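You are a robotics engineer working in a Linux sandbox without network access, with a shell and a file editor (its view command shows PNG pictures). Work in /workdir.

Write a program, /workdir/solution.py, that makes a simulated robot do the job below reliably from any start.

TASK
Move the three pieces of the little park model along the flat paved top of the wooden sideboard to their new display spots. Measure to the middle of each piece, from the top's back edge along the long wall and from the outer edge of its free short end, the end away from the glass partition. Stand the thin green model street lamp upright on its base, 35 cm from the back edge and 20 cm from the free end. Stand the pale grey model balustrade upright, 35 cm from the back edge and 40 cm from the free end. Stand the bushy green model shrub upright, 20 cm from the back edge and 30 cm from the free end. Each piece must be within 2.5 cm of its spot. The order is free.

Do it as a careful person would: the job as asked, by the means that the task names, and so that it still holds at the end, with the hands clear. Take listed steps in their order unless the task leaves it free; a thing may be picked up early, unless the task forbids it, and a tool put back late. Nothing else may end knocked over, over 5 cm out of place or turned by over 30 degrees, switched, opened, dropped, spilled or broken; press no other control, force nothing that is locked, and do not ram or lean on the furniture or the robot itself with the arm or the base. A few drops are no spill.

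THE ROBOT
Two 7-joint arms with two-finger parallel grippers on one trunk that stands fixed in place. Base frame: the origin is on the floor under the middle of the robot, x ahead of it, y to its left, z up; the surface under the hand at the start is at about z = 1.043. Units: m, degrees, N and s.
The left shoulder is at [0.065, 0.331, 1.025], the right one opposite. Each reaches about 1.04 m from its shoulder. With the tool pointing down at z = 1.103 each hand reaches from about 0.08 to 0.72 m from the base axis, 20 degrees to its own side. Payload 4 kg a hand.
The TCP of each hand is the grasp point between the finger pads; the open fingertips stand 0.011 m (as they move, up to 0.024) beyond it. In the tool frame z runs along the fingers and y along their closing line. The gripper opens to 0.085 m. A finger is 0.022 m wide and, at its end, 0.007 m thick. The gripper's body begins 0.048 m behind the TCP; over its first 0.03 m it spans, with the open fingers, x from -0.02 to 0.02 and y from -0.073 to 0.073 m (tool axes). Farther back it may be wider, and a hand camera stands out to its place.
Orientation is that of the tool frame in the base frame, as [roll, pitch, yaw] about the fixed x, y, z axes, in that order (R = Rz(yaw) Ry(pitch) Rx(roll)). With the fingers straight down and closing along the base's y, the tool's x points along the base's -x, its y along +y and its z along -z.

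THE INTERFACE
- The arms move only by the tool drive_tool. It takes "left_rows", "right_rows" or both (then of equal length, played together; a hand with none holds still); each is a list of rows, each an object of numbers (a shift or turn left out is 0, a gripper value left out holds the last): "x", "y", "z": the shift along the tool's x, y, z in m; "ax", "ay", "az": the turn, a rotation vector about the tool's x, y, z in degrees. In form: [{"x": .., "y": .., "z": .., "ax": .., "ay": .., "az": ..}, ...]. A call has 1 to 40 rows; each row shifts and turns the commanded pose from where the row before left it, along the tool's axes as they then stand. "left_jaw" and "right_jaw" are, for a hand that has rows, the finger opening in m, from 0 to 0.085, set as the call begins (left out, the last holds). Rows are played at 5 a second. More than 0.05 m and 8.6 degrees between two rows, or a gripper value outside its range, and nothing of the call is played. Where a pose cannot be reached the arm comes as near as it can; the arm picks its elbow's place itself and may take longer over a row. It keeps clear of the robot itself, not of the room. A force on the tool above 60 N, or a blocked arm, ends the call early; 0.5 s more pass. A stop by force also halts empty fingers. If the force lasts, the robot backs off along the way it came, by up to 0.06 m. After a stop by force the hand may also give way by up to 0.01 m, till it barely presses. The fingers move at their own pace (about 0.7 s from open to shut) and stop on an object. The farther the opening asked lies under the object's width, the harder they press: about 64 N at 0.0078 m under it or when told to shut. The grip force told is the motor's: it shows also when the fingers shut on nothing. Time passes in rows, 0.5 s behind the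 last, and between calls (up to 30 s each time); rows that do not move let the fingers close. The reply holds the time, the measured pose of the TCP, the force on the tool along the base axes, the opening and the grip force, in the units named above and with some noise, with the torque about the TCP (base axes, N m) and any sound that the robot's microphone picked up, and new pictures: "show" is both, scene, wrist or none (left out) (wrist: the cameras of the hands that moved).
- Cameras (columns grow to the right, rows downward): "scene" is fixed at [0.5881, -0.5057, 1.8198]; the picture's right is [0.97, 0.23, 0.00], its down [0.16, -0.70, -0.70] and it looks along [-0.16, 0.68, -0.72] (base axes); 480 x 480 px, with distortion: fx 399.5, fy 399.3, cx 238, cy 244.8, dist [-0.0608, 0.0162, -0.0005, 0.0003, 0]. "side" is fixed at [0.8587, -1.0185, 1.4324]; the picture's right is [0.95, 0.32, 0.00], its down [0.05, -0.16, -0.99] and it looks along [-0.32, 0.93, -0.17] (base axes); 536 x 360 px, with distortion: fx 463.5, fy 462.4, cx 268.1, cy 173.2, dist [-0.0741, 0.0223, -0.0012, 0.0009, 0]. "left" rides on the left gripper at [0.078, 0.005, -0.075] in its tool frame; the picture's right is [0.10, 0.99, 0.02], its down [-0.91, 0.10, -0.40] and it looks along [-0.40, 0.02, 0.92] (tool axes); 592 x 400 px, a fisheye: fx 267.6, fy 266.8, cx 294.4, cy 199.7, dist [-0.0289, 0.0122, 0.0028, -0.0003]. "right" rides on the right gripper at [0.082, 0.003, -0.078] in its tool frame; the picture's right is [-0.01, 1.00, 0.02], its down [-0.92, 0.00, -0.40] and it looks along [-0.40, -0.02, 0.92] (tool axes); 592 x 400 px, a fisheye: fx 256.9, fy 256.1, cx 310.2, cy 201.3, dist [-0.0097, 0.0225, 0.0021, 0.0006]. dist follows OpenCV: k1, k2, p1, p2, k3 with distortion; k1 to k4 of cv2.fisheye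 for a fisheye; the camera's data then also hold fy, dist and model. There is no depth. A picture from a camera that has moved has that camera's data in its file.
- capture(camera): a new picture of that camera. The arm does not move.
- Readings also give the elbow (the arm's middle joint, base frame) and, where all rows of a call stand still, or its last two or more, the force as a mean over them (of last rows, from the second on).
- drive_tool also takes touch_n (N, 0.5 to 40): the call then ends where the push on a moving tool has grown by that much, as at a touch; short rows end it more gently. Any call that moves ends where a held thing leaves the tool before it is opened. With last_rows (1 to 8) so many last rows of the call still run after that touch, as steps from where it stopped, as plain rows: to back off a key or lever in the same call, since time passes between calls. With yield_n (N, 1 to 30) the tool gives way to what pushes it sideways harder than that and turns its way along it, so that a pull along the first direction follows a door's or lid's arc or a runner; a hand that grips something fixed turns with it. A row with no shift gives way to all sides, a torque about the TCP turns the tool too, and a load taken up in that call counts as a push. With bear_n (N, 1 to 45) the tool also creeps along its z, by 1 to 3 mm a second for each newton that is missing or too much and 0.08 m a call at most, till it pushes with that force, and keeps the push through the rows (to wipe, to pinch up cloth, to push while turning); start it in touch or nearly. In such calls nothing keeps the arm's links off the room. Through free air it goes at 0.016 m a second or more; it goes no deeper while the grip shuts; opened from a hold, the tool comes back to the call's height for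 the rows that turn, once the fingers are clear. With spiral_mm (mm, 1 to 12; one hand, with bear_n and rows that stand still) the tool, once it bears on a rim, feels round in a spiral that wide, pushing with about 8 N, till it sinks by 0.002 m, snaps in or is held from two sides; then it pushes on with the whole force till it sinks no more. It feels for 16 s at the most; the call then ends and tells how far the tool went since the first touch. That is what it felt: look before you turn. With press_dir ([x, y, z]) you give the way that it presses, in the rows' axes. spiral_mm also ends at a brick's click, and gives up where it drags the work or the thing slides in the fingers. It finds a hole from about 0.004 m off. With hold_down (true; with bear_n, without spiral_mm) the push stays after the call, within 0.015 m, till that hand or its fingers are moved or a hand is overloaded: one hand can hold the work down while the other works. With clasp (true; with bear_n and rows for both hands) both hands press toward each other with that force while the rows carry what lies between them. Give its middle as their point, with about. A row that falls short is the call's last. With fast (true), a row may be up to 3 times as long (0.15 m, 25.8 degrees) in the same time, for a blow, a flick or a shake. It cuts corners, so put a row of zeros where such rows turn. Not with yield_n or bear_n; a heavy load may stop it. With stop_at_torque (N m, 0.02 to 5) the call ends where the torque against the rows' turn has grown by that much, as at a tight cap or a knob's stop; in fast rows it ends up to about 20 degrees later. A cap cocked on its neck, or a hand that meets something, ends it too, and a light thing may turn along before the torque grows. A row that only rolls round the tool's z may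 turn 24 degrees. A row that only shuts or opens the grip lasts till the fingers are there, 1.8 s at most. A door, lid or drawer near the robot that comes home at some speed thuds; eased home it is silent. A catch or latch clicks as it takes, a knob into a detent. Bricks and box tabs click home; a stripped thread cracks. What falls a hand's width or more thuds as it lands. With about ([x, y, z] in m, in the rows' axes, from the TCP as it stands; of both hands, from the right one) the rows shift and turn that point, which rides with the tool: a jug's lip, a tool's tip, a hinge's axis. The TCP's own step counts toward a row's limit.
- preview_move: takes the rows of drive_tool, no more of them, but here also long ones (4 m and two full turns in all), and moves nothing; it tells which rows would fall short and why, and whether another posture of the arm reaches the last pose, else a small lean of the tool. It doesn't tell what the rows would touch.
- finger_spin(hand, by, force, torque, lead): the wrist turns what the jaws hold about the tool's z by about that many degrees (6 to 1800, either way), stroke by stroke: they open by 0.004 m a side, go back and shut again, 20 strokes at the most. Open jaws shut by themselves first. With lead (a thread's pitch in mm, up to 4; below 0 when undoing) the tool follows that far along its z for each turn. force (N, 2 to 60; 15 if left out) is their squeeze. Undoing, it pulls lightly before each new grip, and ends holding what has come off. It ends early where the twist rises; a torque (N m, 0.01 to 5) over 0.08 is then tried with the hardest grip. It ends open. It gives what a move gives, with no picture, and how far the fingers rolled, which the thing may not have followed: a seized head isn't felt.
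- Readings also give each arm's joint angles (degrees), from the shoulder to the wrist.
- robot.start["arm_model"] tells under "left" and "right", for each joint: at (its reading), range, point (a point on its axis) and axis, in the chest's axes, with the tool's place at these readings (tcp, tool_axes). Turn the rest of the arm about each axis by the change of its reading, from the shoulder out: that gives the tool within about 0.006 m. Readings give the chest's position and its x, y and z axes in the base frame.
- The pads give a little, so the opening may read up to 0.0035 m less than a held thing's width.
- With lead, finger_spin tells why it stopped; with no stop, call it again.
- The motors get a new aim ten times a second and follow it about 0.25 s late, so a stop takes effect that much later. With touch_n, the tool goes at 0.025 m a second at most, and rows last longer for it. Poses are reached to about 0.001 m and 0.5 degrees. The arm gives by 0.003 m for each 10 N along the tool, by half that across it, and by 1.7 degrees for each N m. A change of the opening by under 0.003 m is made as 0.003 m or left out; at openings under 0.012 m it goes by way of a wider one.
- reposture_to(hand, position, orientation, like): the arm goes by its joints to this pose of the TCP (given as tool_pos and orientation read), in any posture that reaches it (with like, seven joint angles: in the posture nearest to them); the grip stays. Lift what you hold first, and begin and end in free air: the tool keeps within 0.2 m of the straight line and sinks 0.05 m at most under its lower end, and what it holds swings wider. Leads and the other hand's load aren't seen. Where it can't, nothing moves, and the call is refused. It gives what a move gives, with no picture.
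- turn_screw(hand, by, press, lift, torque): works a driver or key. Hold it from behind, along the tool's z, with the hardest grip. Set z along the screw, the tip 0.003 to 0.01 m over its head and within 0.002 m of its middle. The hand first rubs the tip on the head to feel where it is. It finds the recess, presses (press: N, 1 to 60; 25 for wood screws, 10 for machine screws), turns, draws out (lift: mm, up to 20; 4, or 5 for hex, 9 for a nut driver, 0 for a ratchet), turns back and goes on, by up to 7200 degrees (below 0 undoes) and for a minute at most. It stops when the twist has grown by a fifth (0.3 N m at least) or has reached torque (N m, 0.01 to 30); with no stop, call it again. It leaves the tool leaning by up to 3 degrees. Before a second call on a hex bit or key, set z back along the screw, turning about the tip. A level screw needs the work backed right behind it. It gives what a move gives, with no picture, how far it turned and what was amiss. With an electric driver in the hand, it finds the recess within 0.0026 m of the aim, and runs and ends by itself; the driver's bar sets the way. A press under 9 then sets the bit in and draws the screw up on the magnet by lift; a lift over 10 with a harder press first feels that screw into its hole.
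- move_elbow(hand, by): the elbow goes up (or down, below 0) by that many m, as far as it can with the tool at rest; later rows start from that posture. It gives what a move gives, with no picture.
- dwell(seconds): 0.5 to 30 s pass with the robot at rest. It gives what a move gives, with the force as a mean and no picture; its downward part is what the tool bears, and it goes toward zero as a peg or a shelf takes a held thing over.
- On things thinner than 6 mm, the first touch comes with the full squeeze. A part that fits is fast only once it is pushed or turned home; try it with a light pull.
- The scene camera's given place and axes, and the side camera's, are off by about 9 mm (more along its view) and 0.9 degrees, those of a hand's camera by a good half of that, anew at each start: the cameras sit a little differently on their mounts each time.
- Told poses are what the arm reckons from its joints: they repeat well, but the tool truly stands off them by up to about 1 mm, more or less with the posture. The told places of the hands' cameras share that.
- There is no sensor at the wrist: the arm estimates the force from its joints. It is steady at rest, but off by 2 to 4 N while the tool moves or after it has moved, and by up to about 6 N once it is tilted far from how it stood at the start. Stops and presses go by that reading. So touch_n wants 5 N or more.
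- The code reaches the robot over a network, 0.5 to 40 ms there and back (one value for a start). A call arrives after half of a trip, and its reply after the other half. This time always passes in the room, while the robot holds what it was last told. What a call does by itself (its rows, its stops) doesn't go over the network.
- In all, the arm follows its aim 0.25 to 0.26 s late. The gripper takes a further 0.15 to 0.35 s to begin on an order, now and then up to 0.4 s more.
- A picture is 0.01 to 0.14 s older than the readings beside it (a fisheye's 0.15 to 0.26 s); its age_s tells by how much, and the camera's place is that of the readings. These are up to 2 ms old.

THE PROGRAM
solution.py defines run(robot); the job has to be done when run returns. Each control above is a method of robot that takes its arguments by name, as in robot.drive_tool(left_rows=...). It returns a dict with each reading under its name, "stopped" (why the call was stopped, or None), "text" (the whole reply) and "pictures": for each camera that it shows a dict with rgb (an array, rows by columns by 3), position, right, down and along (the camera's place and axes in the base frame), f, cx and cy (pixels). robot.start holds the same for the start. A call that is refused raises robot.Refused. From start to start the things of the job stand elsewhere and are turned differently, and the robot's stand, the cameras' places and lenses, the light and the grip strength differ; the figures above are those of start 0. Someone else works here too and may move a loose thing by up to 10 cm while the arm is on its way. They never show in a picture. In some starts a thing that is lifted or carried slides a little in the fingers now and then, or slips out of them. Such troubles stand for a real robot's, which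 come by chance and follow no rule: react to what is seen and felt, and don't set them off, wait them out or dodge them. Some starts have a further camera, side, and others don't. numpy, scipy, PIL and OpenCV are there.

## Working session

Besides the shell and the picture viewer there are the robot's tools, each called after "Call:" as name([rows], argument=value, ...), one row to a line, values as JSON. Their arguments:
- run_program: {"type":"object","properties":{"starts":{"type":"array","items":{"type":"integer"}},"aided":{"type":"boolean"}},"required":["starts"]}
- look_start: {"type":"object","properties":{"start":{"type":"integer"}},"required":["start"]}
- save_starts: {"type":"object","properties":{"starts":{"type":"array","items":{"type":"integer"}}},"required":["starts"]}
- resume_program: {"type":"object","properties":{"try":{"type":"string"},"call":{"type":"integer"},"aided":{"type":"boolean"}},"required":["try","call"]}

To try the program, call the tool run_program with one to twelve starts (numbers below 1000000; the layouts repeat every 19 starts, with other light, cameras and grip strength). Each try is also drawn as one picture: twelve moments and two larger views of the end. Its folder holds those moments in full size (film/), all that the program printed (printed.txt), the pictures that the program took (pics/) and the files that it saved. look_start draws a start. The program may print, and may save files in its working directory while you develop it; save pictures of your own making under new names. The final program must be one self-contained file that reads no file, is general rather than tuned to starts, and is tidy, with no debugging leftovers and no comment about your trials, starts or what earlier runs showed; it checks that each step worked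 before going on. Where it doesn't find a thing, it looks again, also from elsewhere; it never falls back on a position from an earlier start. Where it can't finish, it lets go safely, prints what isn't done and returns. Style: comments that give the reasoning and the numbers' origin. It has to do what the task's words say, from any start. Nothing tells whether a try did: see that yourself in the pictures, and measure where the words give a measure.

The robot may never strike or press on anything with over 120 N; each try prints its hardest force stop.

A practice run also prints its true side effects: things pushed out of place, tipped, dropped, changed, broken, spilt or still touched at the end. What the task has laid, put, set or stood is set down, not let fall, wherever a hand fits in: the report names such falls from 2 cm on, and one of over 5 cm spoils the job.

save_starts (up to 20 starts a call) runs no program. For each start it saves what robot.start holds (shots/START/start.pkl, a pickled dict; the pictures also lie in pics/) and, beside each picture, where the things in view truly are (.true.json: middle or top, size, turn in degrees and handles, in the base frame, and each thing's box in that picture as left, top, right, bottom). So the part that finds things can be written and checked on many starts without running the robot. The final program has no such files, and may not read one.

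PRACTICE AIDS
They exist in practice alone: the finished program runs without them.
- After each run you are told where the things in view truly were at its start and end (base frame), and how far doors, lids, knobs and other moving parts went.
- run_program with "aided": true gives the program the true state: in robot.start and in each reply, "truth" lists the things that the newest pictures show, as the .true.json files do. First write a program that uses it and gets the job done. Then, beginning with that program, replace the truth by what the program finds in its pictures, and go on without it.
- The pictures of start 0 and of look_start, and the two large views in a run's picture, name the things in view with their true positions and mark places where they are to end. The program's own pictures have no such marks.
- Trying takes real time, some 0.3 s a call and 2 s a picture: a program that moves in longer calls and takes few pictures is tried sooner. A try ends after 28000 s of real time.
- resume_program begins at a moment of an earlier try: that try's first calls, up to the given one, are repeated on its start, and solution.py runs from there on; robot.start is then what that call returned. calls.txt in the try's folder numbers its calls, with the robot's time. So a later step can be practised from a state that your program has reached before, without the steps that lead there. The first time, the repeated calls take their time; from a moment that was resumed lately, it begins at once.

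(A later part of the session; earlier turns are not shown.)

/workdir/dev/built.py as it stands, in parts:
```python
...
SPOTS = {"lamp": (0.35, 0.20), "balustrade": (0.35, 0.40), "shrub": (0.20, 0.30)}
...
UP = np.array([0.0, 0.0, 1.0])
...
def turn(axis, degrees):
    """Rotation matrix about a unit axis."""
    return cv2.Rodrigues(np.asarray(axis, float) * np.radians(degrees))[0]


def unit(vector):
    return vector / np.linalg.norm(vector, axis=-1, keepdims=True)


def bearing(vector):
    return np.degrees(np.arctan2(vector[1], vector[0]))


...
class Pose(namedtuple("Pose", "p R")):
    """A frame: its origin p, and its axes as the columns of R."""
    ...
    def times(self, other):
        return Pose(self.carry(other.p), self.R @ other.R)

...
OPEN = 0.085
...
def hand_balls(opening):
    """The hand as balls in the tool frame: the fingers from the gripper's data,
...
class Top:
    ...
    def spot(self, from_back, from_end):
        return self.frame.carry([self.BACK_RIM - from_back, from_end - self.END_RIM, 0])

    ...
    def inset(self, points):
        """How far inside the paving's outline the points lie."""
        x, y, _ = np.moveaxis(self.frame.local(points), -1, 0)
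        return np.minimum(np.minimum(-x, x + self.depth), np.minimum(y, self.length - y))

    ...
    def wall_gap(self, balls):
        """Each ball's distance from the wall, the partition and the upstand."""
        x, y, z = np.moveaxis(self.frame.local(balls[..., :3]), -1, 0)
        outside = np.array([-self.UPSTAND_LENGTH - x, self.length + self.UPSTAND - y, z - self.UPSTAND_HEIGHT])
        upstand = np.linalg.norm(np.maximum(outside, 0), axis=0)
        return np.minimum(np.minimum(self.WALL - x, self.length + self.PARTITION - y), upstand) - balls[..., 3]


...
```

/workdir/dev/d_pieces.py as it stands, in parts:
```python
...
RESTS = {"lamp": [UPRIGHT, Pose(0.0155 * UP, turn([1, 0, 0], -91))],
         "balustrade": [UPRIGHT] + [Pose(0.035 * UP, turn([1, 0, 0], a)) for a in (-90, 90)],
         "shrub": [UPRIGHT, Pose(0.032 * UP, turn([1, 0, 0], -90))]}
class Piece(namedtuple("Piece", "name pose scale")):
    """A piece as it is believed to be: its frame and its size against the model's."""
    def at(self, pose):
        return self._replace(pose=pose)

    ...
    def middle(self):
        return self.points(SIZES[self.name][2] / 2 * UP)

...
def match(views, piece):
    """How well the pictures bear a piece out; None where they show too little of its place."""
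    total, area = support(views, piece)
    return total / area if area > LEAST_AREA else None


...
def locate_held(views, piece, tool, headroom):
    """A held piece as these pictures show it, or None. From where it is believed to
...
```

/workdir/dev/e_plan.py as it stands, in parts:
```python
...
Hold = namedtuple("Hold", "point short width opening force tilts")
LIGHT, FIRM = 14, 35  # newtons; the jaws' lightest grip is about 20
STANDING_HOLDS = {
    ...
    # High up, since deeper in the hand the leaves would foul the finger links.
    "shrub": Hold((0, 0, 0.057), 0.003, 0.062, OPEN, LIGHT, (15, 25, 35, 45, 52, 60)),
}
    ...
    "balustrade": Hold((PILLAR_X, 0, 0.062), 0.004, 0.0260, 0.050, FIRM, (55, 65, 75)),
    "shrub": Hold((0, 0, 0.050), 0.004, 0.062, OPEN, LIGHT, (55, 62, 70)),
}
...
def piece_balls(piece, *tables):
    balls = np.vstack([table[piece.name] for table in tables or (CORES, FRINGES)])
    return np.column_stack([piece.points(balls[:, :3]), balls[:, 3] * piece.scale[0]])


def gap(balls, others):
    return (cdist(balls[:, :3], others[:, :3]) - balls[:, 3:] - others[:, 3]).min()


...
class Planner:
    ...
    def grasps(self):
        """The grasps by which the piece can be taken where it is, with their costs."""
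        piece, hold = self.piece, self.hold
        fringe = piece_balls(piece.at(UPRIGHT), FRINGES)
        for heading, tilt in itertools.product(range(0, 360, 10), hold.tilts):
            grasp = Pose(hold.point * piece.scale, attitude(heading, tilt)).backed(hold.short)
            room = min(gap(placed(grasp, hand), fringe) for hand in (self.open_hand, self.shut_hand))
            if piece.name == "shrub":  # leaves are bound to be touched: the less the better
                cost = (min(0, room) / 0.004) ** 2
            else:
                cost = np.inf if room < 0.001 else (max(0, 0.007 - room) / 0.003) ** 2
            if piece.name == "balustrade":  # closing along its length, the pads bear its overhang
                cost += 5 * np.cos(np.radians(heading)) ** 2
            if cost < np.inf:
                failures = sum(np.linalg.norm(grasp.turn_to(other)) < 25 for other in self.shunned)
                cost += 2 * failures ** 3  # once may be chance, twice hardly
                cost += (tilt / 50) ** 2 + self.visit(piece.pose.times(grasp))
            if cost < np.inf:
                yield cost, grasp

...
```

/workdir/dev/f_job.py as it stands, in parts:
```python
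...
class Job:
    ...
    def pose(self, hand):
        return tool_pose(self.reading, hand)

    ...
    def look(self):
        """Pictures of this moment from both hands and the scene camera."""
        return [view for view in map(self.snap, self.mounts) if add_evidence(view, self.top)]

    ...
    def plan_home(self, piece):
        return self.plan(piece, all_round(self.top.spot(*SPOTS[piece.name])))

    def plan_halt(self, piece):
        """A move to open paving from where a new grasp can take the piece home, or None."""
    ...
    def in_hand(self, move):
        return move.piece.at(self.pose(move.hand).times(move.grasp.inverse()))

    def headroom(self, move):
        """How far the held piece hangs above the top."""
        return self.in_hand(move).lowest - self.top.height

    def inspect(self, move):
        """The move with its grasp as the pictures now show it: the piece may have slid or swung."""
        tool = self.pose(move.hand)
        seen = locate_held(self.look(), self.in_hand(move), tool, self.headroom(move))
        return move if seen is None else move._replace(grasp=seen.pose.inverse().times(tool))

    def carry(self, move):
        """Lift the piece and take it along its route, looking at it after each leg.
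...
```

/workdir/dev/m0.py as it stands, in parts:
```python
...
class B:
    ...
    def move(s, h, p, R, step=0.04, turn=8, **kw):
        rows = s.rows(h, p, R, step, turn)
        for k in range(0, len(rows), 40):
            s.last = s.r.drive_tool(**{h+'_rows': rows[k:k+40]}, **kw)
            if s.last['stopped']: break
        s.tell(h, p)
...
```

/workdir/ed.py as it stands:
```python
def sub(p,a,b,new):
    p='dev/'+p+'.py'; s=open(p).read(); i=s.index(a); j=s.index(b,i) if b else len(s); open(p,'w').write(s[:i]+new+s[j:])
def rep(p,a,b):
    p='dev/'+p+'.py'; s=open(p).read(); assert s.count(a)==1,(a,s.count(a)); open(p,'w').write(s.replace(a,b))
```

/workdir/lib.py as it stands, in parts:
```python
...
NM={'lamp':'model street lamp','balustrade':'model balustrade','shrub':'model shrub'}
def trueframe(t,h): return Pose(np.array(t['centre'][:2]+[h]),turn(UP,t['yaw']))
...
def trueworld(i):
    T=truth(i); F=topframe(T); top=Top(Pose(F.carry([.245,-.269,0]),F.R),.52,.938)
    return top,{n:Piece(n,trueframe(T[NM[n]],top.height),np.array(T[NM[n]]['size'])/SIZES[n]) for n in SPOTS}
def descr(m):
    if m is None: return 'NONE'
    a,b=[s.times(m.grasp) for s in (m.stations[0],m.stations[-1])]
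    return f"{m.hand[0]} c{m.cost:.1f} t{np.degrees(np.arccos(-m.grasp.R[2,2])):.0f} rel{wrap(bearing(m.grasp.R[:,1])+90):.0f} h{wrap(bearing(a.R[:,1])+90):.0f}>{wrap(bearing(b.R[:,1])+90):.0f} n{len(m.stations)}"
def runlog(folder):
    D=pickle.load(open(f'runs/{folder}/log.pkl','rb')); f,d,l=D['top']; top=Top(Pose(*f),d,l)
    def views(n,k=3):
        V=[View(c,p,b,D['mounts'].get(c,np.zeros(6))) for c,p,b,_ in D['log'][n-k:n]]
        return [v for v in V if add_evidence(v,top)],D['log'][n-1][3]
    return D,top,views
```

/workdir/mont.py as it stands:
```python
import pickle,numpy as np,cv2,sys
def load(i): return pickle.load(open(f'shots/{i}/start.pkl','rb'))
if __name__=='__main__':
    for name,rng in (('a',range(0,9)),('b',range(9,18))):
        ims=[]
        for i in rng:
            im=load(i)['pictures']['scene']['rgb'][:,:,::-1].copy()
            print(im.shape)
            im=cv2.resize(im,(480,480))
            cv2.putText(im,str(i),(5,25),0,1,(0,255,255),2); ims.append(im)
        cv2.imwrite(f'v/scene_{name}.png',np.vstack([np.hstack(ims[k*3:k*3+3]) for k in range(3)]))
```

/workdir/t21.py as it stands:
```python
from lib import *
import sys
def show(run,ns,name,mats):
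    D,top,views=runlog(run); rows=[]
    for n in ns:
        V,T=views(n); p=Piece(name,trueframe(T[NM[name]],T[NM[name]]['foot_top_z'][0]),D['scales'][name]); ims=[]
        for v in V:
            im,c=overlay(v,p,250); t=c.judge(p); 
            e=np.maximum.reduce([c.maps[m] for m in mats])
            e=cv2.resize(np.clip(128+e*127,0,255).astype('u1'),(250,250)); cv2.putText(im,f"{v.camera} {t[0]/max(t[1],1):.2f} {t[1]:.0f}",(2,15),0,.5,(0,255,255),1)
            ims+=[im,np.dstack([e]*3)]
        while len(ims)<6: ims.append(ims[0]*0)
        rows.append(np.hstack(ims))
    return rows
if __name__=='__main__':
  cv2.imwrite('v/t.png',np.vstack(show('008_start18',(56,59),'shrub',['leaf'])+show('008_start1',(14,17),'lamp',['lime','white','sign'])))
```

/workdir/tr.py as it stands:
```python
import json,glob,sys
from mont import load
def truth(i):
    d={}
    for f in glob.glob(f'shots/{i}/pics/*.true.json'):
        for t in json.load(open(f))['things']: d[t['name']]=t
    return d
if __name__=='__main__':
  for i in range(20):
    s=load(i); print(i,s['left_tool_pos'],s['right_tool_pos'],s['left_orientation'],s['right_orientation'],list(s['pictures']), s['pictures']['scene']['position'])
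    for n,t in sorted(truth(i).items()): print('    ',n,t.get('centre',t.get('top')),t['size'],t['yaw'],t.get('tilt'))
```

Call:
run_program(starts=[23,24,25,28,31,34,33,48], aided=true)

```text
start 23: the program ran to its end; ended at 221 s after 231 calls; force stops 0; side effects: none; picture: runs/010_start23/film.png
truly, at the start (base frame, m): model street lamp middle [0.524, 0.191, 1.117], turned -55.0 degrees; sideboard top top [0.604, 0.01, 1.038], turned -85.0 degrees; model balustrade middle [0.669, 0.612, 1.085], turned -54.0 degrees; model shrub middle [0.688, 0.268, 1.077], turned -123.0 degrees
truly, at the end (base frame, m): model street lamp middle [0.511, -0.077, 1.117], turned -107.0 degrees; sideboard top top [0.604, 0.01, 1.038], turned -85.0 degrees; model balustrade middle [0.496, 0.122, 1.085], turned -105.0 degrees; model shrub middle [0.653, 0.034, 1.077], turned -134.0 degrees
Planning anew: the lamp has slid in the fingers
Planning anew: the lamp has slid in the fingers
Planning anew: the balustrade has slid in the fingers
Done: the lamp stands 35.0 cm from the back edge and 19.9 cm from the free end.
Done: the balustrade stands 34.9 cm from the back edge and 39.8 cm from the free end.
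Done: the shrub stands 20.0 cm from the back edge and 30.0 cm from the free end.

start 24: the program ran to its end; ended at 181 s after 178 calls; force stops 0; side effects: none; picture: runs/010_start24/film.png
truly, at the start (base frame, m): model street lamp middle [0.501, 0.407, 1.11], turned -63.0 degrees; sideboard top top [0.594, -0.057, 1.036], turned -90.0 degrees; model balustrade middle [0.518, 0.539, 1.083], turned -67.0 degrees; model shrub middle [0.77, 0.302, 1.071], turned -59.0 degrees; rolling pin middle [0.455, 0.712, 1.095], turned 0.0 degrees
truly, at the end (base frame, m): model street lamp middle [0.494, -0.133, 1.11], turned -90.0 degrees; sideboard top top [0.594, -0.057, 1.036], turned -90.0 degrees; model balustrade middle [0.495, 0.065, 1.083], turned 179.0 degrees; model shrub middle [0.645, -0.038, 1.071], turned -149.0 degrees
Planning anew: the shrub is not where it was
Done: the lamp stands 35.0 cm from the back edge and 20.1 cm from the free end.
Done: the balustrade stands 34.9 cm from the back edge and 39.8 cm from the free end.
Done: the shrub stands 20.0 cm from the back edge and 29.8 cm from the free end.

start 25: the program ran to its end; ended at 250 s after 273 calls; force stops 0; side effects: none; picture: runs/010_start25/film.png
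truly, at the start (base frame, m): model street lamp middle [0.614, 0.587, 1.114], turned -57.0 degrees; sideboard top top [0.692, -0.029, 1.034], turned -89.0 degrees; model balustrade middle [0.749, 0.365, 1.078], turned -36.0 degrees; model shrub middle [0.766, 0.59, 1.069], turned -78.0 degrees
truly, at the end (base frame, m): model street lamp middle [0.591, -0.104, 1.114], turned -169.0 degrees; sideboard top top [0.692, -0.029, 1.034], turned -89.0 degrees; model balustrade middle [0.591, 0.089, 1.078], turned -90.0 degrees; model shrub middle [0.742, -0.007, 1.069], turned -134.0 degrees
Planning anew: no proper grip on the lamp: the jaws stand at 41 mm
Planning anew: no proper grip on the shrub: the jaws stand at 73 mm
Planning anew: no proper grip on the shrub: the jaws stand at 74 mm
Planning anew: the left hand did not arrive: stopped in row 12 (left hand): the held thing left the tool; the commanded pose is now the measured one
Planning anew: the left hand did not arrive: stopped in row 13 (left hand): the held thing left the tool; the commanded pose is now the measured one
Done: the lamp stands 35.0 cm from the back edge and 20.6 cm from the free end.
Done: the balustrade stands 34.8 cm from the back edge and 39.9 cm from the free end.
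Done: the shrub stands 19.9 cm from the back edge and 30.2 cm from the free end.

start 28: the program ran to its end; ended at 190 s after 183 calls; force stops 0; side effects: none; picture: runs/010_start28/film.png
truly, at the start (base frame, m): model street lamp middle [0.53, 0.165, 1.12], turned -56.0 degrees; sideboard top top [0.706, -0.122, 1.044], turned -96.0 degrees; model balustrade middle [0.659, 0.336, 1.088], turned -75.0 degrees; model shrub middle [0.958, 0.449, 1.078], turned -146.0 degrees
truly, at the end (base frame, m): model street lamp middle [0.598, -0.192, 1.12], turned -47.0 degrees; sideboard top top [0.706, -0.122, 1.044], turned -96.0 degrees; model balustrade middle [0.62, 0.009, 1.088], turned -120.0 degrees; model shrub middle [0.758, -0.108, 1.078], turned -180.0 degrees
Planning anew: the left hand did not arrive: stopped in row 4 (left hand): the held thing left the tool; the commanded pose is now the measured one
Done: the lamp stands 35.1 cm from the back edge and 19.8 cm from the free end.
Done: the balustrade stands 35.1 cm from the back edge and 40.0 cm from the free end.
Done: the shrub stands 20.1 cm from the back edge and 29.9 cm from the free end.

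start 31: the program ran to its end; ended at 171 s after 169 calls; force stops 0; side effects: none; picture: runs/010_start31/film.png
truly, at the start (base frame, m): model street lamp middle [0.515, 0.55, 1.121], turned -38.0 degrees; sideboard top top [0.742, -0.003, 1.049], turned -83.0 degrees; model balustrade middle [0.612, 0.426, 1.091], turned -53.0 degrees; model shrub middle [0.769, 0.63, 1.086], turned -65.0 degrees
truly, at the end (base frame, m): model street lamp middle [0.654, -0.092, 1.121], turned -71.0 degrees; sideboard top top [0.742, -0.003, 1.049], turned -83.0 degrees; model balustrade middle [0.632, 0.106, 1.091], turned -90.0 degrees; model shrub middle [0.792, 0.022, 1.086], turned -149.0 degrees
Done: the lamp stands 35.1 cm from the back edge and 20.0 cm from the free end.
Done: the balustrade stands 34.9 cm from the back edge and 40.0 cm from the free end.
Done: the shrub stands 20.0 cm from the back edge and 30.0 cm from the free end.

start 34: the program ran to its end; ended at 222 s after 225 calls; force stops 0; side effects: none; picture: runs/010_start34/film.png
truly, at the start (base frame, m): model street lamp middle [0.459, 0.283, 1.117], turned -77.0 degrees; sideboard top top [0.648, -0.122, 1.047], turned -94.0 degrees; model balustrade middle [0.576, 0.471, 1.089], turned -67.0 degrees; model shrub middle [0.799, 0.472, 1.082], turned -11.0 degrees
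truly, at the end (base frame, m): model street lamp middle [0.545, -0.195, 1.117], turned -75.0 degrees; sideboard top top [0.648, -0.122, 1.047], turned -94.0 degrees; model balustrade middle [0.56, 0.005, 1.089], turned -120.0 degrees; model shrub middle [0.703, -0.103, 1.082], turned -105.0 degrees; rolling pin middle [0.555, 0.654, 1.109], turned -4.0 degrees
Planning anew: the left hand did not arrive: stopped in row 9 (left hand): the held thing left the tool; the commanded pose is now the measured one
Planning anew: the balustrade has slid in the fingers
Done: the lamp stands 35.0 cm from the back edge and 19.9 cm from the free end.
Done: the balustrade stands 34.9 cm from the back edge and 40.0 cm from the free end.
Done: the shrub stands 20.0 cm from the back edge and 30.2 cm from the free end.

start 33: the program ran to its end; ended at 162 s after 162 calls; force stops 0; side effects: none; picture: runs/010_start33/film.png
truly, at the start (base frame, m): model street lamp middle [0.542, 0.617, 1.127], turned -61.0 degrees; sideboard top top [0.721, 0.014, 1.052], turned -89.0 degrees; model balustrade middle [0.609, 0.305, 1.096], turned -46.0 degrees; model shrub middle [0.853, 0.508, 1.088], turned -93.0 degrees; rolling pin middle [-0.047, 0.764, 1.113], turned 1.0 degrees; silicone spatula middle [0.259, 0.951, 1.03], turned -62.0 degrees; rolling pin middle [0.558, 0.778, 1.113], turned 1.0 degrees; utensil beaker middle [0.252, 0.947, 0.968], turned -22.0 degrees; silicone spatula middle [0.507, 0.874, 1.041], turned -13.0 degrees
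truly, at the end (base frame, m): model street lamp middle [0.622, -0.066, 1.127], turned -120.0 degrees; sideboard top top [0.721, 0.014, 1.052], turned -89.0 degrees; model balustrade middle [0.62, 0.134, 1.096], turned -89.0 degrees; model shrub middle [0.77, 0.035, 1.088], turned -134.0 degrees
Done: the lamp stands 35.0 cm from the back edge and 20.0 cm from the free end.
Done: the balustrade stands 34.9 cm from the back edge and 40.0 cm from the free end.
Done: the shrub stands 20.1 cm from the back edge and 29.9 cm from the free end.

start 48: the program ran to its end; ended at 264 s after 271 calls; force stops 0; side effects: none; picture: runs/010_start48/film.png
truly, at the start (base frame, m): model street lamp middle [0.555, 0.233, 1.123], turned -59.0 degrees; sideboard top top [0.667, -0.008, 1.054], turned -88.0 degrees; model balustrade middle [0.459, 0.596, 1.101], turned -44.0 degrees; model shrub middle [0.643, 0.466, 1.089], turned 41.0 degrees
truly, at the end (base frame, m): model street lamp middle [0.57, -0.09, 1.123], turned -63.0 degrees; sideboard top top [0.667, -0.008, 1.054], turned -88.0 degrees; model balustrade middle [0.565, 0.108, 1.101], turned -120.0 degrees; model shrub middle [0.717, 0.014, 1.089], turned -28.0 degrees
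Planning anew: the shrub has slid in the fingers
Planning anew: the left hand did not arrive: stopped in row 11 (left hand): the held thing left the tool; the commanded pose is now the measured one
Planning anew: the balustrade has slid in the fingers
Planning anew: the balustrade has slid in the fingers
Done: the lamp stands 35.0 cm from the back edge and 20.2 cm from the free end.
Done: the balustrade stands 34.7 cm from the back edge and 40.1 cm from the free end.
Done: the shrub stands 20.0 cm from the back edge and 30.0 cm from the free end.
```

```bash
cd /workdir; grep -h FINAL runs/010_start*/dbg.txt; cat > short.sh <<'E'
#!/bin/bash
cat runs/$1/dbg.txt | sed -e 's/the commanded pose is now the measured one//; s/, /,/g; s/stopped in row//; s/(left hand)//' | cut -c1-150
E
chmod +x short.sh; ./short.sh 010_start25
```

```text
FINAL [('lamp', 1, 0), ('balu', 2, 0), ('shru', 1, 0)]
FINAL [('lamp', 4, 0), ('balu', 2, 0), ('shru', 1, 0)]
FINAL [('lamp', 7, 0), ('balu', 1, 0), ('shru', 1, 0)]
FINAL [('lamp', 1, 0), ('balu', 2, 0), ('shru', 1, 0)]
FINAL [('lamp', 3, 0), ('balu', 4, 0), ('shru', 3, 0)]
FINAL [('lamp', 2, 0), ('balu', 2, 0), ('shru', 1, 0)]
FINAL [('lamp', 2, 0), ('balu', 3, 0), ('shru', 5, 0)]
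FINAL [('lamp', 1, 0), ('balu', 2, 0), ('shru', 1, 0)]
  [8] t33 lamp e[-1,-2,-3] y-2 l0/0 q0.63 | balu e[-1,-2,-2] y0 l0/0 q0.86 | shru e[-3,-2,-3] y1 l0/0 q0.77
MOVE lamp left c1.1 t45 rel90 h31>-45 n2
  [11] t52 lamp e[-1,-2,-3] y-1 l0/0 q0.60
  [14] t54 lamp e[-1,-2,-3] y-3 l0/0 q0.60
  [17] t58 lamp e[-1,-2,-3] y-2 l0/0 q0.53
  [20] t64 lamp e[-1,-1,-3] y0 l0/0 q0.57
  TROUBLE no proper grip on the lamp: the jaws stand at 41 mm
MOVE lamp left c2.4 t35 rel120 h64>-45 n2
  [23] t69 lamp e[0,-2,-3] y-0 l0/0 q0.58
  [26] t70 lamp e[-1,-3,-3] y-2 l0/0 q0.61
  [29] t74 lamp e[-1,-2,-3] y-2 l0/0 q0.55
  grip w0.0218 f21.0 q [5,25,29,62,13,71,-48]
  [32] hand  e[-2,-1,-3] y-1 l0/0 low17 w0.0218 f20.7
  [35] hand  e[-1,-3,-2] y-2 l0/0 low19 w0.0218 f20.7
  [38] hand  e[-1,-3,-2] y1 l4/4 low18 w0.0218 f20.3
  [41] hand  e[-1,-1,-2] y7 l4/6 low13 w0.0218 f21.2
  [44] hand  e[-1,0,-3] y6 l4/6 low13 w0.0218 f21.3
  [47] hand  e[-1,0,-2] y4 l4/6 low15 w0.0218 f21.0
  lowered 1.5 True [0.1,-1.6,1.5]
  [50] t102 lamp e[-1,0,-3] y-1 l0/0 q0.72
MOVE balustrade left c1.4 t20 rel70 h34>-20 n2
  [53] t108 balu e[-2,-3,-2] y1 l0/0 q0.88
  [56] t110 balu e[-2,-2,-2] y0 l0/0 q0.87
  [59] t114 balu e[-1,-3,-2] y0 l0/0 q0.79
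  grip w0.024 f55.7 q [6,36,13,50,3,77,-31]
  [62] hand  e[-2,-3,-3] y-0 l0/0 low17 w0.024 f56.0
  [65] hand  e[-2,-2,-3] y0 l0/0 low19 w0.024 f55.5
  [68] hand  e[-2,1,-5] y0 l0/2 low1 w0.0243 f56.3
  lowered -2.4 True [-1.2,-2.2,1.0]
  [71] t133 balu e[-2,0,-2] y-0 l0/0 q0.95
MOVE shrub left c9.2 t52 rel150 h73>-60 n2
  [74] t138 shru e[-1,-1,-3] y0 l0/0 q0.72
  [77] t141 shru e[0,-3,-3] y-1 l0/0 q0.58
  [80] t145 shru e[0,-2,-3] y-1 l0/0 q0.58
  [83] t152 shru e[-2,-2,-3] y0 l0/0 q0.72
  TROUBLE no proper grip on the shrub: the jaws stand at 73 mm
MOVE shrub left c11.2 t45 rel150 h71>-30 n3
  [86] t154 shru e[-2,-1,-3] y-0 l0/0 q0.71
  [89] t157 shru e[-1,-3,-3] y-1 l0/0 q0.65
  [92] t161 shru e[-1,-3,-3] y-1 l0/0 q0.59
  [95] t168 shru e[-3,-2,-3] y0 l0/0 q0.71
  TROUBLE no proper grip on the shrub: the jaws stand at 74 mm
MOVE shrub left c14.1 t45 rel120 h39>-30 n3
  [98] t172 shru e[-2,-2,-3] y-0 l0/0 q0.72
  [101] t174 shru e[-3,-2,-3] y-1 l0/0 q0.67
  [104] t178 shru e[-2,-2,-3] y-2 l0/0 q0.60
  grip w0.0592 f14.8 q [-6,34,12,67,19,39,-36]
  [107] hand  e[-1,-1,-4] y0 l1/4 low11 w0.0592 f14.2
  STOP  12 : the held thing left the tool;  w0.0576 f5.9 []
  [110] t189 shru e[-2,-2,-3] y1 l0/0 q0.69
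  TROUBLE the left hand did not arrive:  12 : the held thing left the tool; 
MOVE shrub left c2.4 t35 rel80 h-4>-25 n2
  [113] t192 shru e[-3,-2,-3] y1 l0/0 q0.73
  [116] t194 shru e[-3,-2,-3] y0 l0/0 q0.71
  [119] t198 shru e[-3,-2,-3] y-0 l0/0 q0.64
  grip w0.0611 f29.2 q [-20,41,-13,51,-1,56,16]
  [122] hand  e[-3,-1,-5] y-1 l0/0 low15 w0.0611 f28.6
  [125] hand  e[-3,-1,-4] y-1 l0/0 low17 w0.0611 f28.8
  [128] hand  e[-4,0,-5] y-1 l0/0 low15 w0.0611 f28.5
  STOP  13 : the held thing left the tool;  w0.0563 f0.2 []
  [131] t217 shru e[-3,-1,-3] y0 l0/0 q0.69
  TROUBLE the left hand did not arrive:  13 : the held thing left the tool; 
MOVE shrub left c3.9 t45 rel110 h-1>-25 n2
  [134] t222 shru e[-3,-1,-3] y0 l0/0 q0.67
  [137] t224 shru e[-4,-2,-3] y0 l0/0 q0.64
  [140] t228 shru e[-3,-2,-3] y-0 l0/0 q0.64
  grip w0.0573 f29.8 q [36,40,5,56,27,47,-44]
  [143] hand  e[-2,-1,-4] y-2 l0/0 low15 w0.0573 f30.4
  [146] hand  e[-2,0,-5] y-0 l0/1 low16 w0.0573 f29.8
  lowered -3.1 True [-0.6,-1.7,0.9]
  [149] t245 shru e[-2,0,-3] y0 l0/0 q0.70
  [152] t249 balu e[-1,0,-2] y-0 l0/0 q0.93 | lamp e[0,0,-3] y2 l0/0 q0.62 | shru e[-1,1,-3] y-0 l0/0 q0.71
FINAL [('lamp',7,0),('balu',1,0),('shru',1,0)]
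```

```bash
cd /workdir && cat > hand.sh <<'E'
#!/bin/bash
for r in "$@"; do echo "== $r"; ./short.sh $r | grep -v '\] t[0-9]' | grep -v FINAL | sed -E 's/ q \[.*//; s/\[[0-9]+\] hand +e(\[[^]]*\]) y[-0-9]+ /\1/; s/ (True|False) \[.*/ \1/; s/TROUBLE the left hand did not arrive.*//; s/w0\.0/w/; s/: the held thing left the tool;/LEFT/; s/(f[0-9]+)\.[0-9]/\1/' | tr '\n' ' ' | sed 's/MOVE/\nMOVE/g' | tr -s ' '; echo; done
E
chmod +x hand.sh; ./hand.sh 010_start23 010_start28 010_start34 010_start48 010_start24 010_start31 010_start33
```

```text
== 010_start23

MOVE lamp left c0.3 t25 rel-150 h-26>-45 n2 grip w235 f18 [-1,-1,-1]l0/2 low2 w235 f21 lowered 1.5 True TROUBLE the lamp has slid in the fingers 
MOVE lamp left c1.3 t25 rel-180 h-54>-45 n2 grip w235 f21 [0,-1,-1]l0/1 low5 w235 f20 lowered 1.2 True TROUBLE the lamp has slid in the fingers 
MOVE lamp left c1.6 t25 rel-120 h7>-45 n2 grip w24 f22 [0,-2,-1]l0/0 low18 w24 f22 [0,-1,-2]l0/1 low17 w24 f21 [0,-1,-2]l3/3 low15 w235 f20 lowered -0.2 True 
MOVE shrub left c0.8 t35 rel110 h-13>-25 n2 grip w636 f17 [-1,1,-2]l0/0 low16 w636 f18 [-2,1,-2]l0/0 low17 w636 f18 [-1,0,-2]l0/0 low18 w636 f18 lowered -0.4 True 
MOVE balustrade left c12.1 t40 rel140 h86>-25 n2 grip w231 f35 [0,0,-1]l0/0 low18 w231 f35 [0,0,-2]l1/0 low-2 w24 f33 lowered -0.9 True TROUBLE the balustrade has slid in the fingers 
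MOVE balustrade left c0.2 t20 rel90 h14>-15 n2 grip w235 f36 [-1,-1,-1]l0/0 low17 w235 f36 [-1,-1,-2]l0/0 low17 w235 f36 [-1,-1,-2]l0/0 low18 w235 f37 [-1,-1,-3]l0/0 low15 w235 f36 lowered -1.5 True 
== 010_start28

MOVE lamp left c1.0 t45 rel30 h-28>-45 n2 grip w215 f35 STOP 4 LEFT w177 f0 [] 
MOVE lamp left c2.0 t45 rel0 h-50>-45 n2 grip w215 f34 [-1,-7,4]l4/1 low21 w215 f35 [-2,-7,4]l4/0 low21 w215 f35 [-2,-5,4]l5/1 low21 w215 f35 [-2,-6,5]l4/1 low21 w215 f35 lowered 5.6 True 
MOVE balustrade left c0.4 t30 rel90 h14>-30 n2 grip w267 f50 [0,-3,1]l0/0 low16 w267 f49 [0,-3,1]l0/0 low18 w267 f50 [0,-3,1]l0/0 low16 w267 f50 [-1,-3,1]l0/0 low16 w267 f50 lowered -1.7 True 
MOVE shrub left c6.9 t60 rel170 h26>-10 n3 grip w6 f35 [0,-2,1]l0/0 low17 w6 f40 [0,-2,1]l0/0 low16 w6 f40 [1,-1,0]l0/0 low16 w6 f40 [0,-2,1]l0/1 low18 w592 f36 [0,-2,-1]l0/1 low14 w592 f35 [1,-2,-1]l0/1 low16 w592 f35 lowered -1.6 True 
== 010_start34

MOVE lamp left c3.0 t35 rel-150 h-44>-45 n2 grip w249 f17 [-1,-2,2]l0/1 low19 w249 f17 [0,-2,0]l0/1 low17 w249 f17 [-1,-3,1]l0/0 low18 w249 f17 [-1,-3,3]l0/1 low20 w249 f17 [-1,-4,2]l0/1 low20 w249 f17 lowered 2.1 True 
MOVE shrub left c5.6 t52 rel70 h59>-20 n2 grip w615 f18 [2,-1,-3]l0/1 low12 w615 f17 [0,-2,-1]l0/1 low15 w615 f18 [0,-3,-1]l0/1 low16 w615 f17 [-1,-2,-2]l0/1 low15 w615 f17 STOP 9 LEFT w696 f0 [] 
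MOVE shrub right c1.1 t35 rel110 h29>5 n2 grip w58 f17 [-1,-4,-1]l0/0 low15 w58 f17 [-3,-5,1]l0/0 low17 w58 f17 lowered -1.4 True 
MOVE balustrade left c8.3 t30 rel110 h44>-25 n2 grip w273 f22 [0,-2,3]l0/0 low19 w273 f22 [-1,-1,2]l0/0 low17 w273 f22 [0,-1,1]l0/0 low-1 w275 f22 TROUBLE the balustrade has slid in the fingers 
MOVE balustrade left c0.6 t10 rel90 h-18>-30 n2 grip w273 f22 [-1,-2,2]l0/0 low18 w273 f22 [-1,-3,2]l0/0 low18 w273 f23 [-1,-3,2]l0/0 low17 w273 f22 lowered -0.1 True 
== 010_start48

MOVE lamp left c1.4 t35 rel20 h-38>-40 n2 grip w248 f17 [-2,-1,-3]l0/2 low6 w248 f18 [-4,-3,-3]l0/2 low6 w248 f18 [-3,-4,0]l0/1 low9 w248 f17 [-3,-4,0]l0/2 low8 w248 f18 lowered 3.4 True 
MOVE shrub left c2.0 t35 rel0 h40>-30 n2 grip w637 f17 [-1,-2,-2]l0/0 low18 w637 f18 [-2,-3,-4]l0/0 low6 w637 f18 [-3,-3,-3]l0/1 low6 w632 f17 [-2,-1,-4]l0/1 low5 w632 f16 lowered -0.6 True TROUBLE the shrub has slid in the fingers 
MOVE shrub left c3.5 t35 rel0 h-21>-30 n2 grip w637 f17 [-3,-2,-2]l0/0 low17 w637 f18 [-3,-1,-4]l0/0 low17 w637 f18 lowered -1.0 True 
MOVE balustrade left c9.7 t50 rel110 h67>-40 n2 grip w259 f30 [-1,-2,-3]l0/0 low17 w259 f30 [-1,-2,-3]l0/0 low18 w259 f30 STOP 11 LEFT w147 f0 [] 
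MOVE balustrade left c0.7 t20 rel100 h-16>-20 n2 grip w264 f29 [-3,-1,-3]l0/0 low18 w264 f29 [-2,0,-4]l0/0 low-1 w269 f31 lowered -0.4 True TROUBLE the balustrade has slid in the fingers 
MOVE balustrade left c1.7 t20 rel70 h-46>-20 n2 grip w269 f30 [-3,-1,-3]l0/0 low4 w269 f30 lowered 0.1 True TROUBLE the balustrade has slid in the fingers 
MOVE balustrade left c2.4 t20 rel100 h-18>-20 n2 grip w264 f29 [-3,-2,-3]l0/0 low18 w264 f29 [-2,-2,-3]l0/0 low18 w264 f29 lowered 0.8 True 
== 010_start24

MOVE lamp left c1.8 t25 rel40 h-23>-50 n2 grip w245 f19 [-1,-1,2]l0/0 low19 w245 f19 [-2,-1,2]l0/0 low19 w245 f19 [-2,-1,2]l0/1 low19 w245 f19 [-3,-1,0]l0/0 low17 w245 f19 [-2,0,1]l0/0 low18 w245 f19 lowered -0.4 True 
MOVE shrub left c2.5 t35 rel80 h21>-40 n2 TROUBLE the shrub is not where it was 
MOVE shrub left c2.1 t35 rel110 h40>-40 n2 grip w57 f17 [-2,-2,0]l0/0 low16 w57 f17 [-3,0,-1]l0/0 low16 w57 f17 [-3,-1,0]l0/0 low17 w57 f17 [-2,2,-1]l0/0 low16 w57 f16 lowered -2.5 True 
MOVE balustrade left c14.6 t40 rel150 h84>-30 n2 grip w262 f32 [0,-1,2]l0/0 low18 w262 f32 [-1,0,1]l0/0 low18 w262 f31 [-2,1,-1]l0/0 low16 w262 f32 [-2,1,-1]l0/1 low15 w262 f32 [-2,1,0]l0/1 low16 w262 f32 lowered -2.3 True 
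== 010_start31

MOVE lamp left c3.1 t45 rel40 h4>-35 n3 grip w245 f23 [-2,-1,4]l0/1 low19 w245 f22 [-3,3,0]l0/1 low15 w245 f23 [-2,3,-2]l0/1 low14 w245 f22 [-2,-1,1]l0/0 low16 w245 f22 [-2,-1,2]l0/1 low18 w245 f23 [-1,-2,4]l0/0 low20 w245 f22 lowered 1.7 True 
MOVE balustrade left c0.6 t20 rel80 h27>-10 n2 grip w26 f35 [-2,0,2]l0/0 low17 w26 f36 [-2,0,2]l0/0 low17 w26 f36 [-2,-1,1]l0/0 low16 w26 f36 [-2,0,2]l0/0 low16 w26 f35 lowered -1.5 True 
MOVE shrub left c14.3 t52 rel130 h67>-20 n3 grip w653 f18 [-2,-3,1]l0/0 low15 w653 f18 [-3,-3,0]l0/1 low17 w653 f18 [-5,-1,0]l0/0 low17 w653 f18 [-4,1,0]l0/0 low16 w653 f18 [-2,3,-2]l0/0 low13 w653 f18 [-3,2,-2]l0/0 low15 w653 f18 lowered -3.7 False 
== 010_start33

MOVE lamp left c2.7 t55 rel90 h34>-30 n3 grip w246 f35 [3,-2,-3]l0/0 low15 w246 f35 [2,-1,-6]l0/0 low13 w246 f35 [1,-4,-2]l0/0 low17 w246 f35 [0,-4,-2]l0/0 low16 w246 f35 [0,-4,-2]l0/0 low16 w246 f35 [-1,-5,-2]l0/0 low15 w246 f35 lowered -1.5 True 
MOVE balustrade left c1.2 t20 rel80 h33>-10 n2 grip w246 f69 [1,-3,-1]l0/0 low16 w246 f69 [0,-4,-1]l0/0 low16 w246 f68 [-1,-4,-1]l0/0 low16 w246 f69 lowered -0.9 True 
MOVE shrub left c1.4 t45 rel110 h17>-25 n2 grip w589 f30 [0,-2,-2]l0/1 low11 w589 f30 [0,-2,-4]l0/0 low13 w589 f30 [0,-2,-3]l0/0 low14 w589 f30 [-1,-2,-2]l0/0 low15 w589 f30 [-2,-3,-2]l0/0 low15 w589 f30 lowered -3.1 True 
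```

```bash
cd /workdir && grep -h lowered runs/010_start*/dbg.txt | tr -d '\n' | sed 's/lowered//g; s/, /,/g'; echo; ./short.sh 010_start28 | head -20; cat > t26.py <<'E'
from t21 import *
cv2.imwrite('v/t.png',np.vstack(show('010_start28',(26,32,38,41),'lamp',['lime','white','sign'])))
E
python3 t26.py
```

```text
   1.5 True [1.0,-0.8,1.8]   1.2 True [1.6,-1.8,3.0]   -0.2 True [0.2,-2.6,2.1]   -0.4 True [1.6,-2.8,3.1]   -0.9 True [0.8,-1.8,3.0]   -1.5 True [0.2,-2.7,2.3]   -0.4 True [0.7,-1.9,1.3]   -2.5 True [0.4,-0.9,3.4]   -2.3 True [-0.2,-1.1,2.5]   1.5 True [0.1,-1.6,1.5]   -2.4 True [-1.2,-2.2,1.0]   -3.1 True [-0.6,-1.7,0.9]   5.6 True [1.7,-1.8,0.0]   -1.7 True [0.5,-1.9,0.6]   -1.6 True [0.7,-0.6,1.7]   1.7 True [0.1,0.5,1.0]   -1.5 True [0.3,-0.2,1.6]   -3.7 False [1.7,-1.0,4.5]   -1.5 True [-4.5,-0.1,1.8]   -0.9 True [-2.1,0.3,1.8]   -3.1 True [-2.8,-1.9,2.6]   2.1 True [-0.7,1.8,0.0]   -1.4 True [1.3,0.4,2.8]   -0.1 True [-0.3,0.5,-2.2]   3.4 True [-0.4,-0.7,1.6]   -0.6 True [-1.4,0.1,2.5]   -1.0 True [-0.5,-0.5,2.3]   -0.4 True [-0.9,-1.2,1.0]   0.1 True [-1.3,-0.5,0.0]   0.8 True [0.1,-0.6,0.2]
  [8] t35 lamp e[1,-2,0] y-2 l0/0 q0.46 | balu e[0,-3,1] y-1 l0/0 q0.71 | shru e[-1,-3,1] y2 l0/0 q0.71
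MOVE lamp left c1.0 t45 rel30 h-28>-45 n2
  [11] t56 lamp e[1,-3,0] y1 l0/0 q0.55
  [14] t57 lamp e[1,-3,0] y1 l0/0 q0.56
  [17] t61 lamp e[1,-2,0] y-1 l0/0 q0.33
  grip w0.0215 f35.7 q [20,-4,6,102,-15,39,21]
  STOP  4 : the held thing left the tool;  w0.0177 f0.1 []
  [20] t70 lamp e[0,-3,0] y1 l0/0 q0.53
  TROUBLE the left hand did not arrive:  4 : the held thing left the tool; 
MOVE lamp left c2.0 t45 rel0 h-50>-45 n2
  [23] t77 lamp e[0,-2,0] y1 l0/0 q0.52
  [26] t78 lamp e[0,-3,0] y2 l0/0 q0.53
  [29] t82 lamp e[0,-2,0] y-3 l0/0 q0.35
  grip w0.0215 f34.5 q [37,0,37,98,-40,57,65]
  [32] hand  e[-1,-7,4] y1 l4/1 low21 w0.0215 f35.3
  [35] hand  e[-2,-7,4] y1 l4/0 low21 w0.0215 f35.4
  [38] hand  e[-2,-5,4] y3 l5/1 low21 w0.0215 f35.1
  [41] hand  e[-2,-6,5] y2 l4/1 low21 w0.0215 f35.0
  lowered 5.6 True [1.7,-1.8,0.0]
  [44] t106 lamp e[0,-3,0] y-3 l0/0 q0.60
```

View /workdir/v/t.png

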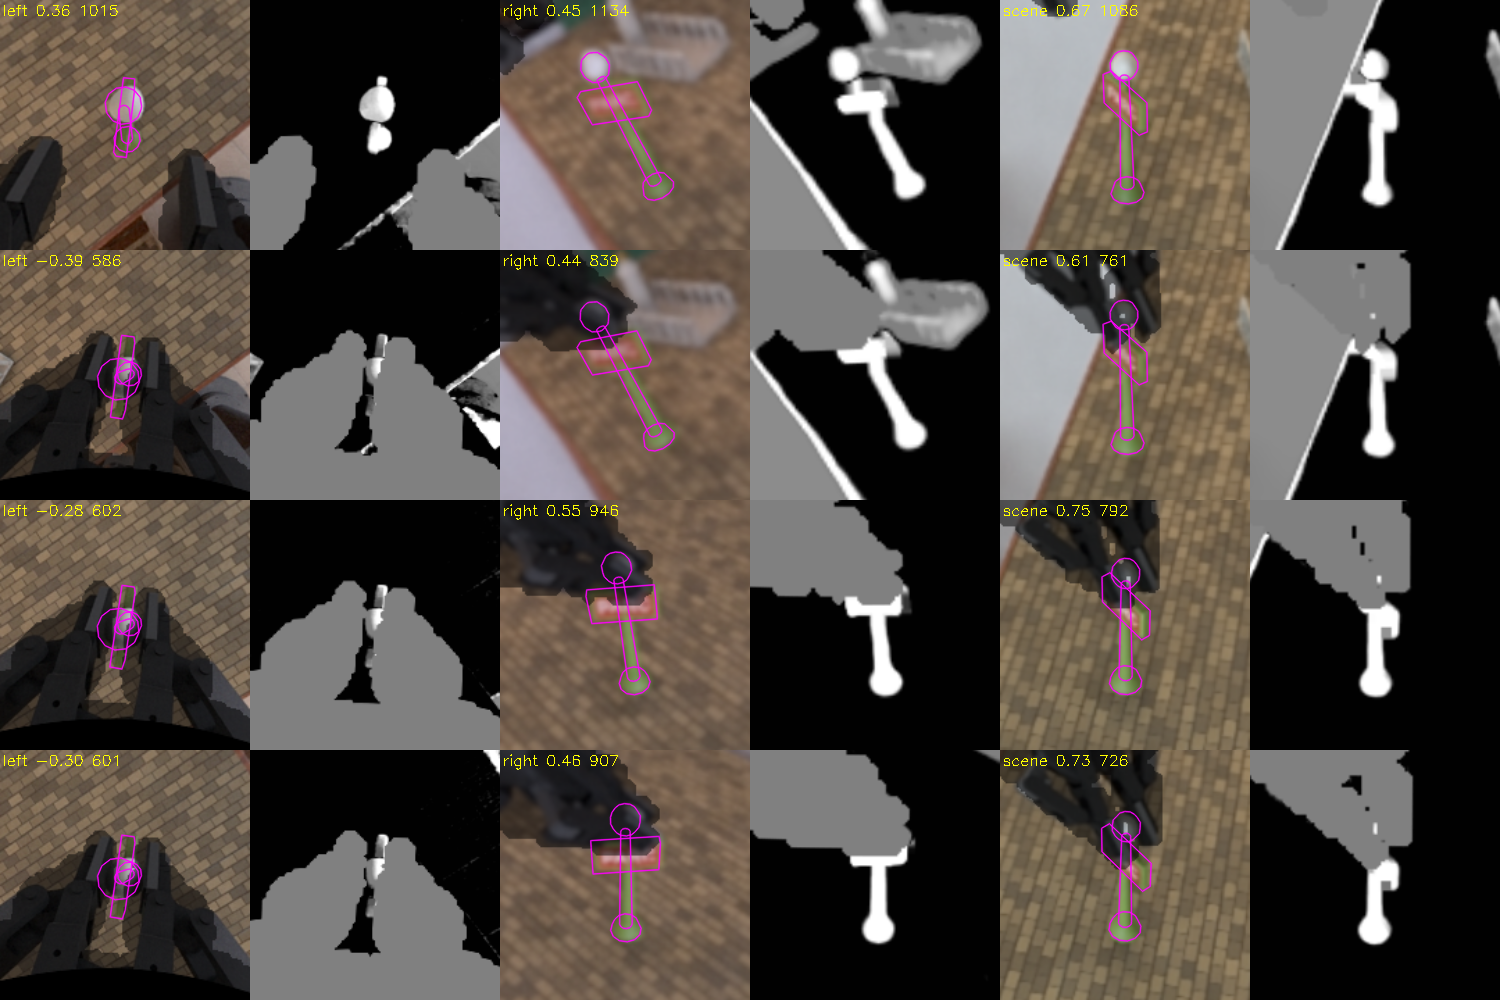

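```bash
cd /workdir && cat >> lib.py <<'E'
def toolfrom(v,hand):
    n=len(hand_balls(OPEN)); b=v.robot_balls[(n+17)*(hand=='right'):][:n,:3]
    z=unit(b[-6]-b[-1]); p=b[-6]+.125*z; x=b[-7]-p; x=unit(x-(x@z)*z)
    return Pose(p,np.column_stack([x,np.cross(z,x),z]))
E
cat > t22.py <<'E'
from lib import *
import re,sys
from multiprocessing import Pool
cv2.setNumThreads(1)
def one(run):
    D,top,views=runlog(run); name=None; out=run
    for l in open(f'runs/{run}/dbg.txt'):
        if l.startswith('MOVE'): name,hand=l.split()[1:3]
        m=re.match(r'\s+\[(\d+)\] hand',l)
        if not m or name!='lamp': continue
        n=int(m[1]); V,T=views(n); t=T[NM[name]]
        b=Piece(name,trueframe(t,top.height+.018),D['scales'][name])
        p=locate_held([v for v in V if v.camera!=hand],b,toolfrom(V[0],hand),.018)
        out+=' None' if p is None else f" {np.round((p.middle-t['centre'])*1e3).astype(int).tolist()}l{p.lean:.0f}/{t['tilt']}".replace(', ',',')
    return out
with Pool(2) as P: print('\n'.join(P.map(one,sys.argv[1:])))
E
python3 t22.py $(ls runs | grep 010_)
```

```text
010_start23 [0,-3,0]l0/2 [0,-3,1]l0/1 [0,-3,0]l0/0 [0,-2,-1]l0/1 [1,-2,-1]l3/3
010_start24 [-1,-1,2]l0/0 [-1,-1,1]l0/0 [-2,-2,1]l0/1 [-2,-1,1]l0/0 [-2,-1,2]l0/0
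010_start25 [-2,2,-5]l0/0 [0,-1,-3]l0/0 [-1,-1,-2]l3/4 [0,0,-2]l6/6 [-1,0,-3]l5/6 [-1,0,-3]l5/6
010_start28 [2,-5,4]l0/1 [0,-5,4]l0/0 [0,-3,4]l0/1 [0,-4,4]l0/1
010_start31 [-2,0,4]l0/1 [-3,3,0]l0/1 [-2,2,0]l0/1 [-2,-1,2]l0/0 [-2,-1,2]l0/1 [-1,-1,3]l0/0
010_start33 [4,-2,-2]l0/0 [1,-4,-2]l0/0 [0,-8,1]l0/0 [1,-4,-2]l0/0 [0,-5,-1]l0/0 [-1,-5,-1]l0/0
010_start34 [0,-5,5]l0/1 [0,-6,4]l0/1 [-1,-8,6]l0/0 [-2,-6,6]l0/1 [-1,-6,5]l0/1
010_start48 [-2,-3,-2]l0/2 [-3,-3,-1]l0/2 [-2,-3,0]l0/1 [-2,-4,0]l0/2
```

```bash
cd /workdir && python3 - <<'E'
from ed import *
rep('f_job','''        tool = self.pose(move.hand)
        seen = locate_held(self.look(), self.in_hand(move), tool, self.headroom(move))
''','''        tool = self.pose(move.hand)
        # From the hand that holds it, the lamp is all but hidden by the fingers.
        views = [view for view in self.look() if (view.camera, move.piece.name) != (move.hand, "lamp")]
        seen = locate_held(views, self.in_hand(move), tool, self.headroom(move))
''')
rep('e_plan','''                cost += 5 * np.cos(np.radians(heading)) ** 2
''','''                cost += 5 * np.cos(np.radians(heading)) ** 2
            if piece.name == "lamp" and piece.lean < 45:  # closing along the sign, the tips may catch on it
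                cost += 15 * np.sin(np.radians(heading)) ** 6
''')
rep('e_plan','''LIGHT, FIRM = 14, 35  # newtons; the jaws' lightest grip is about 20''','''LIGHT, MEDIUM, FIRM = 14, 24, 32  # newtons; the jaws' lightest grip is about 20''')
rep('e_plan','OPEN, LIGHT, (15','OPEN, MEDIUM, (15')
rep('e_plan','OPEN, LIGHT, (55','OPEN, MEDIUM, (55')
E
cat > t27.py <<'E'
from lib import *
import sys
from multiprocessing import Pool
cv2.setNumThreads(1)
class R: pass
name=sys.argv[1]
def one(k):
    rng=np.random.default_rng(k); i=k%19; top,W=trueworld(i); r=R(); r.start=load(i); J=Job(r); J.top=top; J.pieces=W; J.lost=set(); J.active='left'
    if name!='lamp': W['lamp']=W['lamp'].at(Pose(top.spot(*SPOTS['lamp']),np.eye(3)))
    p0=W[name]
    for _ in range(1000):
        f=rng.choice([0,rng.random(),1],p=[.25,.6,.15]); pos=p0.pose.p*(1-f)+f*top.spot(*SPOTS[name]); yaw=rng.uniform(0,360)
        p=p0.at(Pose(pos,turn(UP,yaw)).times(RESTS[name][rng.integers(1,len(RESTS[name]))])); b=piece_balls(p)
        if top.inset(b[:,:3]).min()>0 and gap(b,np.vstack([piece_balls(o) for n,o in W.items() if n!=name]))>0: break
    W[name]=p; t=time.time(); m=J.plan_home(p); s='home '+descr(m)
    if m is None:
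        m=J.plan_halt(p); s='halt '+descr(m)+(f' lean{p.at(m.stations[-1]).lean:.0f}' if m else '')
    return f"{k} at{p.middle[:2].round(2)} dir{bearing(p.pose.R[:,2]):.0f} wall{top.wall_gap(b).min():.2f} {s} {time.time()-t:.0f}s"
with Pool(2) as P:
    for l in P.imap(one,range(int(sys.argv[2]),int(sys.argv[3]))): print(l,flush=True)
E
OMP_NUM_THREADS=1 timeout 550 python3 t27.py lamp 0 30
```

```text
0 at[0.48 0.24] dir105 wall0.32 home l c7.9 t70 rel90 h105>-30 n2 0s
1 at[ 0.5  -0.09] dir142 wall0.35 home r c8.1 t62 rel90 h142>0 n2 0s
2 at[0.48 0.34] dir23 wall0.32 halt NONE 0s
3 at[0.56 0.5 ] dir-6 wall0.02 halt NONE 0s
4 at[0.52 0.01] dir81 wall0.30 home l c7.3 t62 rel90 h81>-60 n2 0s
5 at[ 0.5 -0.1] dir-84 wall0.31 home r c8.8 t62 rel90 h-84>0 n2 0s
6 at[0.54 0.16] dir-137 wall0.33 home l c6.6 t62 rel90 h-137>-60 n2 1s
7 at[ 0.67 -0.1 ] dir9 wall0.21 halt NONE 0s
8 at[ 0.54 -0.15] dir-155 wall0.35 halt NONE 1s
9 at[ 0.64 -0.21] dir-53 wall0.26 halt NONE 1s
10 at[0.62 0.27] dir28 wall0.23 halt NONE 0s
11 at[0.5  0.12] dir-53 wall0.38 halt NONE 1s
12 at[ 0.59 -0.07] dir158 wall0.35 home r c10.6 t70 rel90 h158>0 n2 0s
13 at[ 0.66 -0.18] dir22 wall0.22 halt NONE 1s
14 at[0.68 0.03] dir-17 wall0.22 halt NONE 0s
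15 at[ 0.46 -0.09] dir-146 wall0.38 halt NONE 0s
16 at[0.48 0.06] dir124 wall0.39 halt NONE 1s
17 at[0.82 0.52] dir-69 wall0.06 halt NONE 1s
18 at[ 0.59 -0.23] dir-67 wall0.28 halt NONE 1s
19 at[ 0.44 -0.09] dir-171 wall0.35 home l c9.0 t62 rel90 h-171>-60 n2 0s
20 at[0.48 0.21] dir134 wall0.35 halt NONE 1s
21 at[0.58 0.04] dir-14 wall0.25 halt NONE 0s
22 at[0.55 0.11] dir86 wall0.36 halt NONE 0s
23 at[0.46 0.06] dir136 wall0.33 halt NONE 1s
24 at[0.53 0.16] dir-63 wall0.27 halt NONE 1s
25 at[0.54 0.6 ] dir168 wall0.00 halt NONE 1s
26 at[0.59 0.57] dir114 wall0.01 halt NONE 0s
27 at[0.57 0.11] dir134 wall0.33 halt NONE 1s
28 at[ 0.67 -0.18] dir6 wall0.21 halt NONE 1s
29 at[0.56 0.15] dir-83 wall0.32 halt NONE 0s
```

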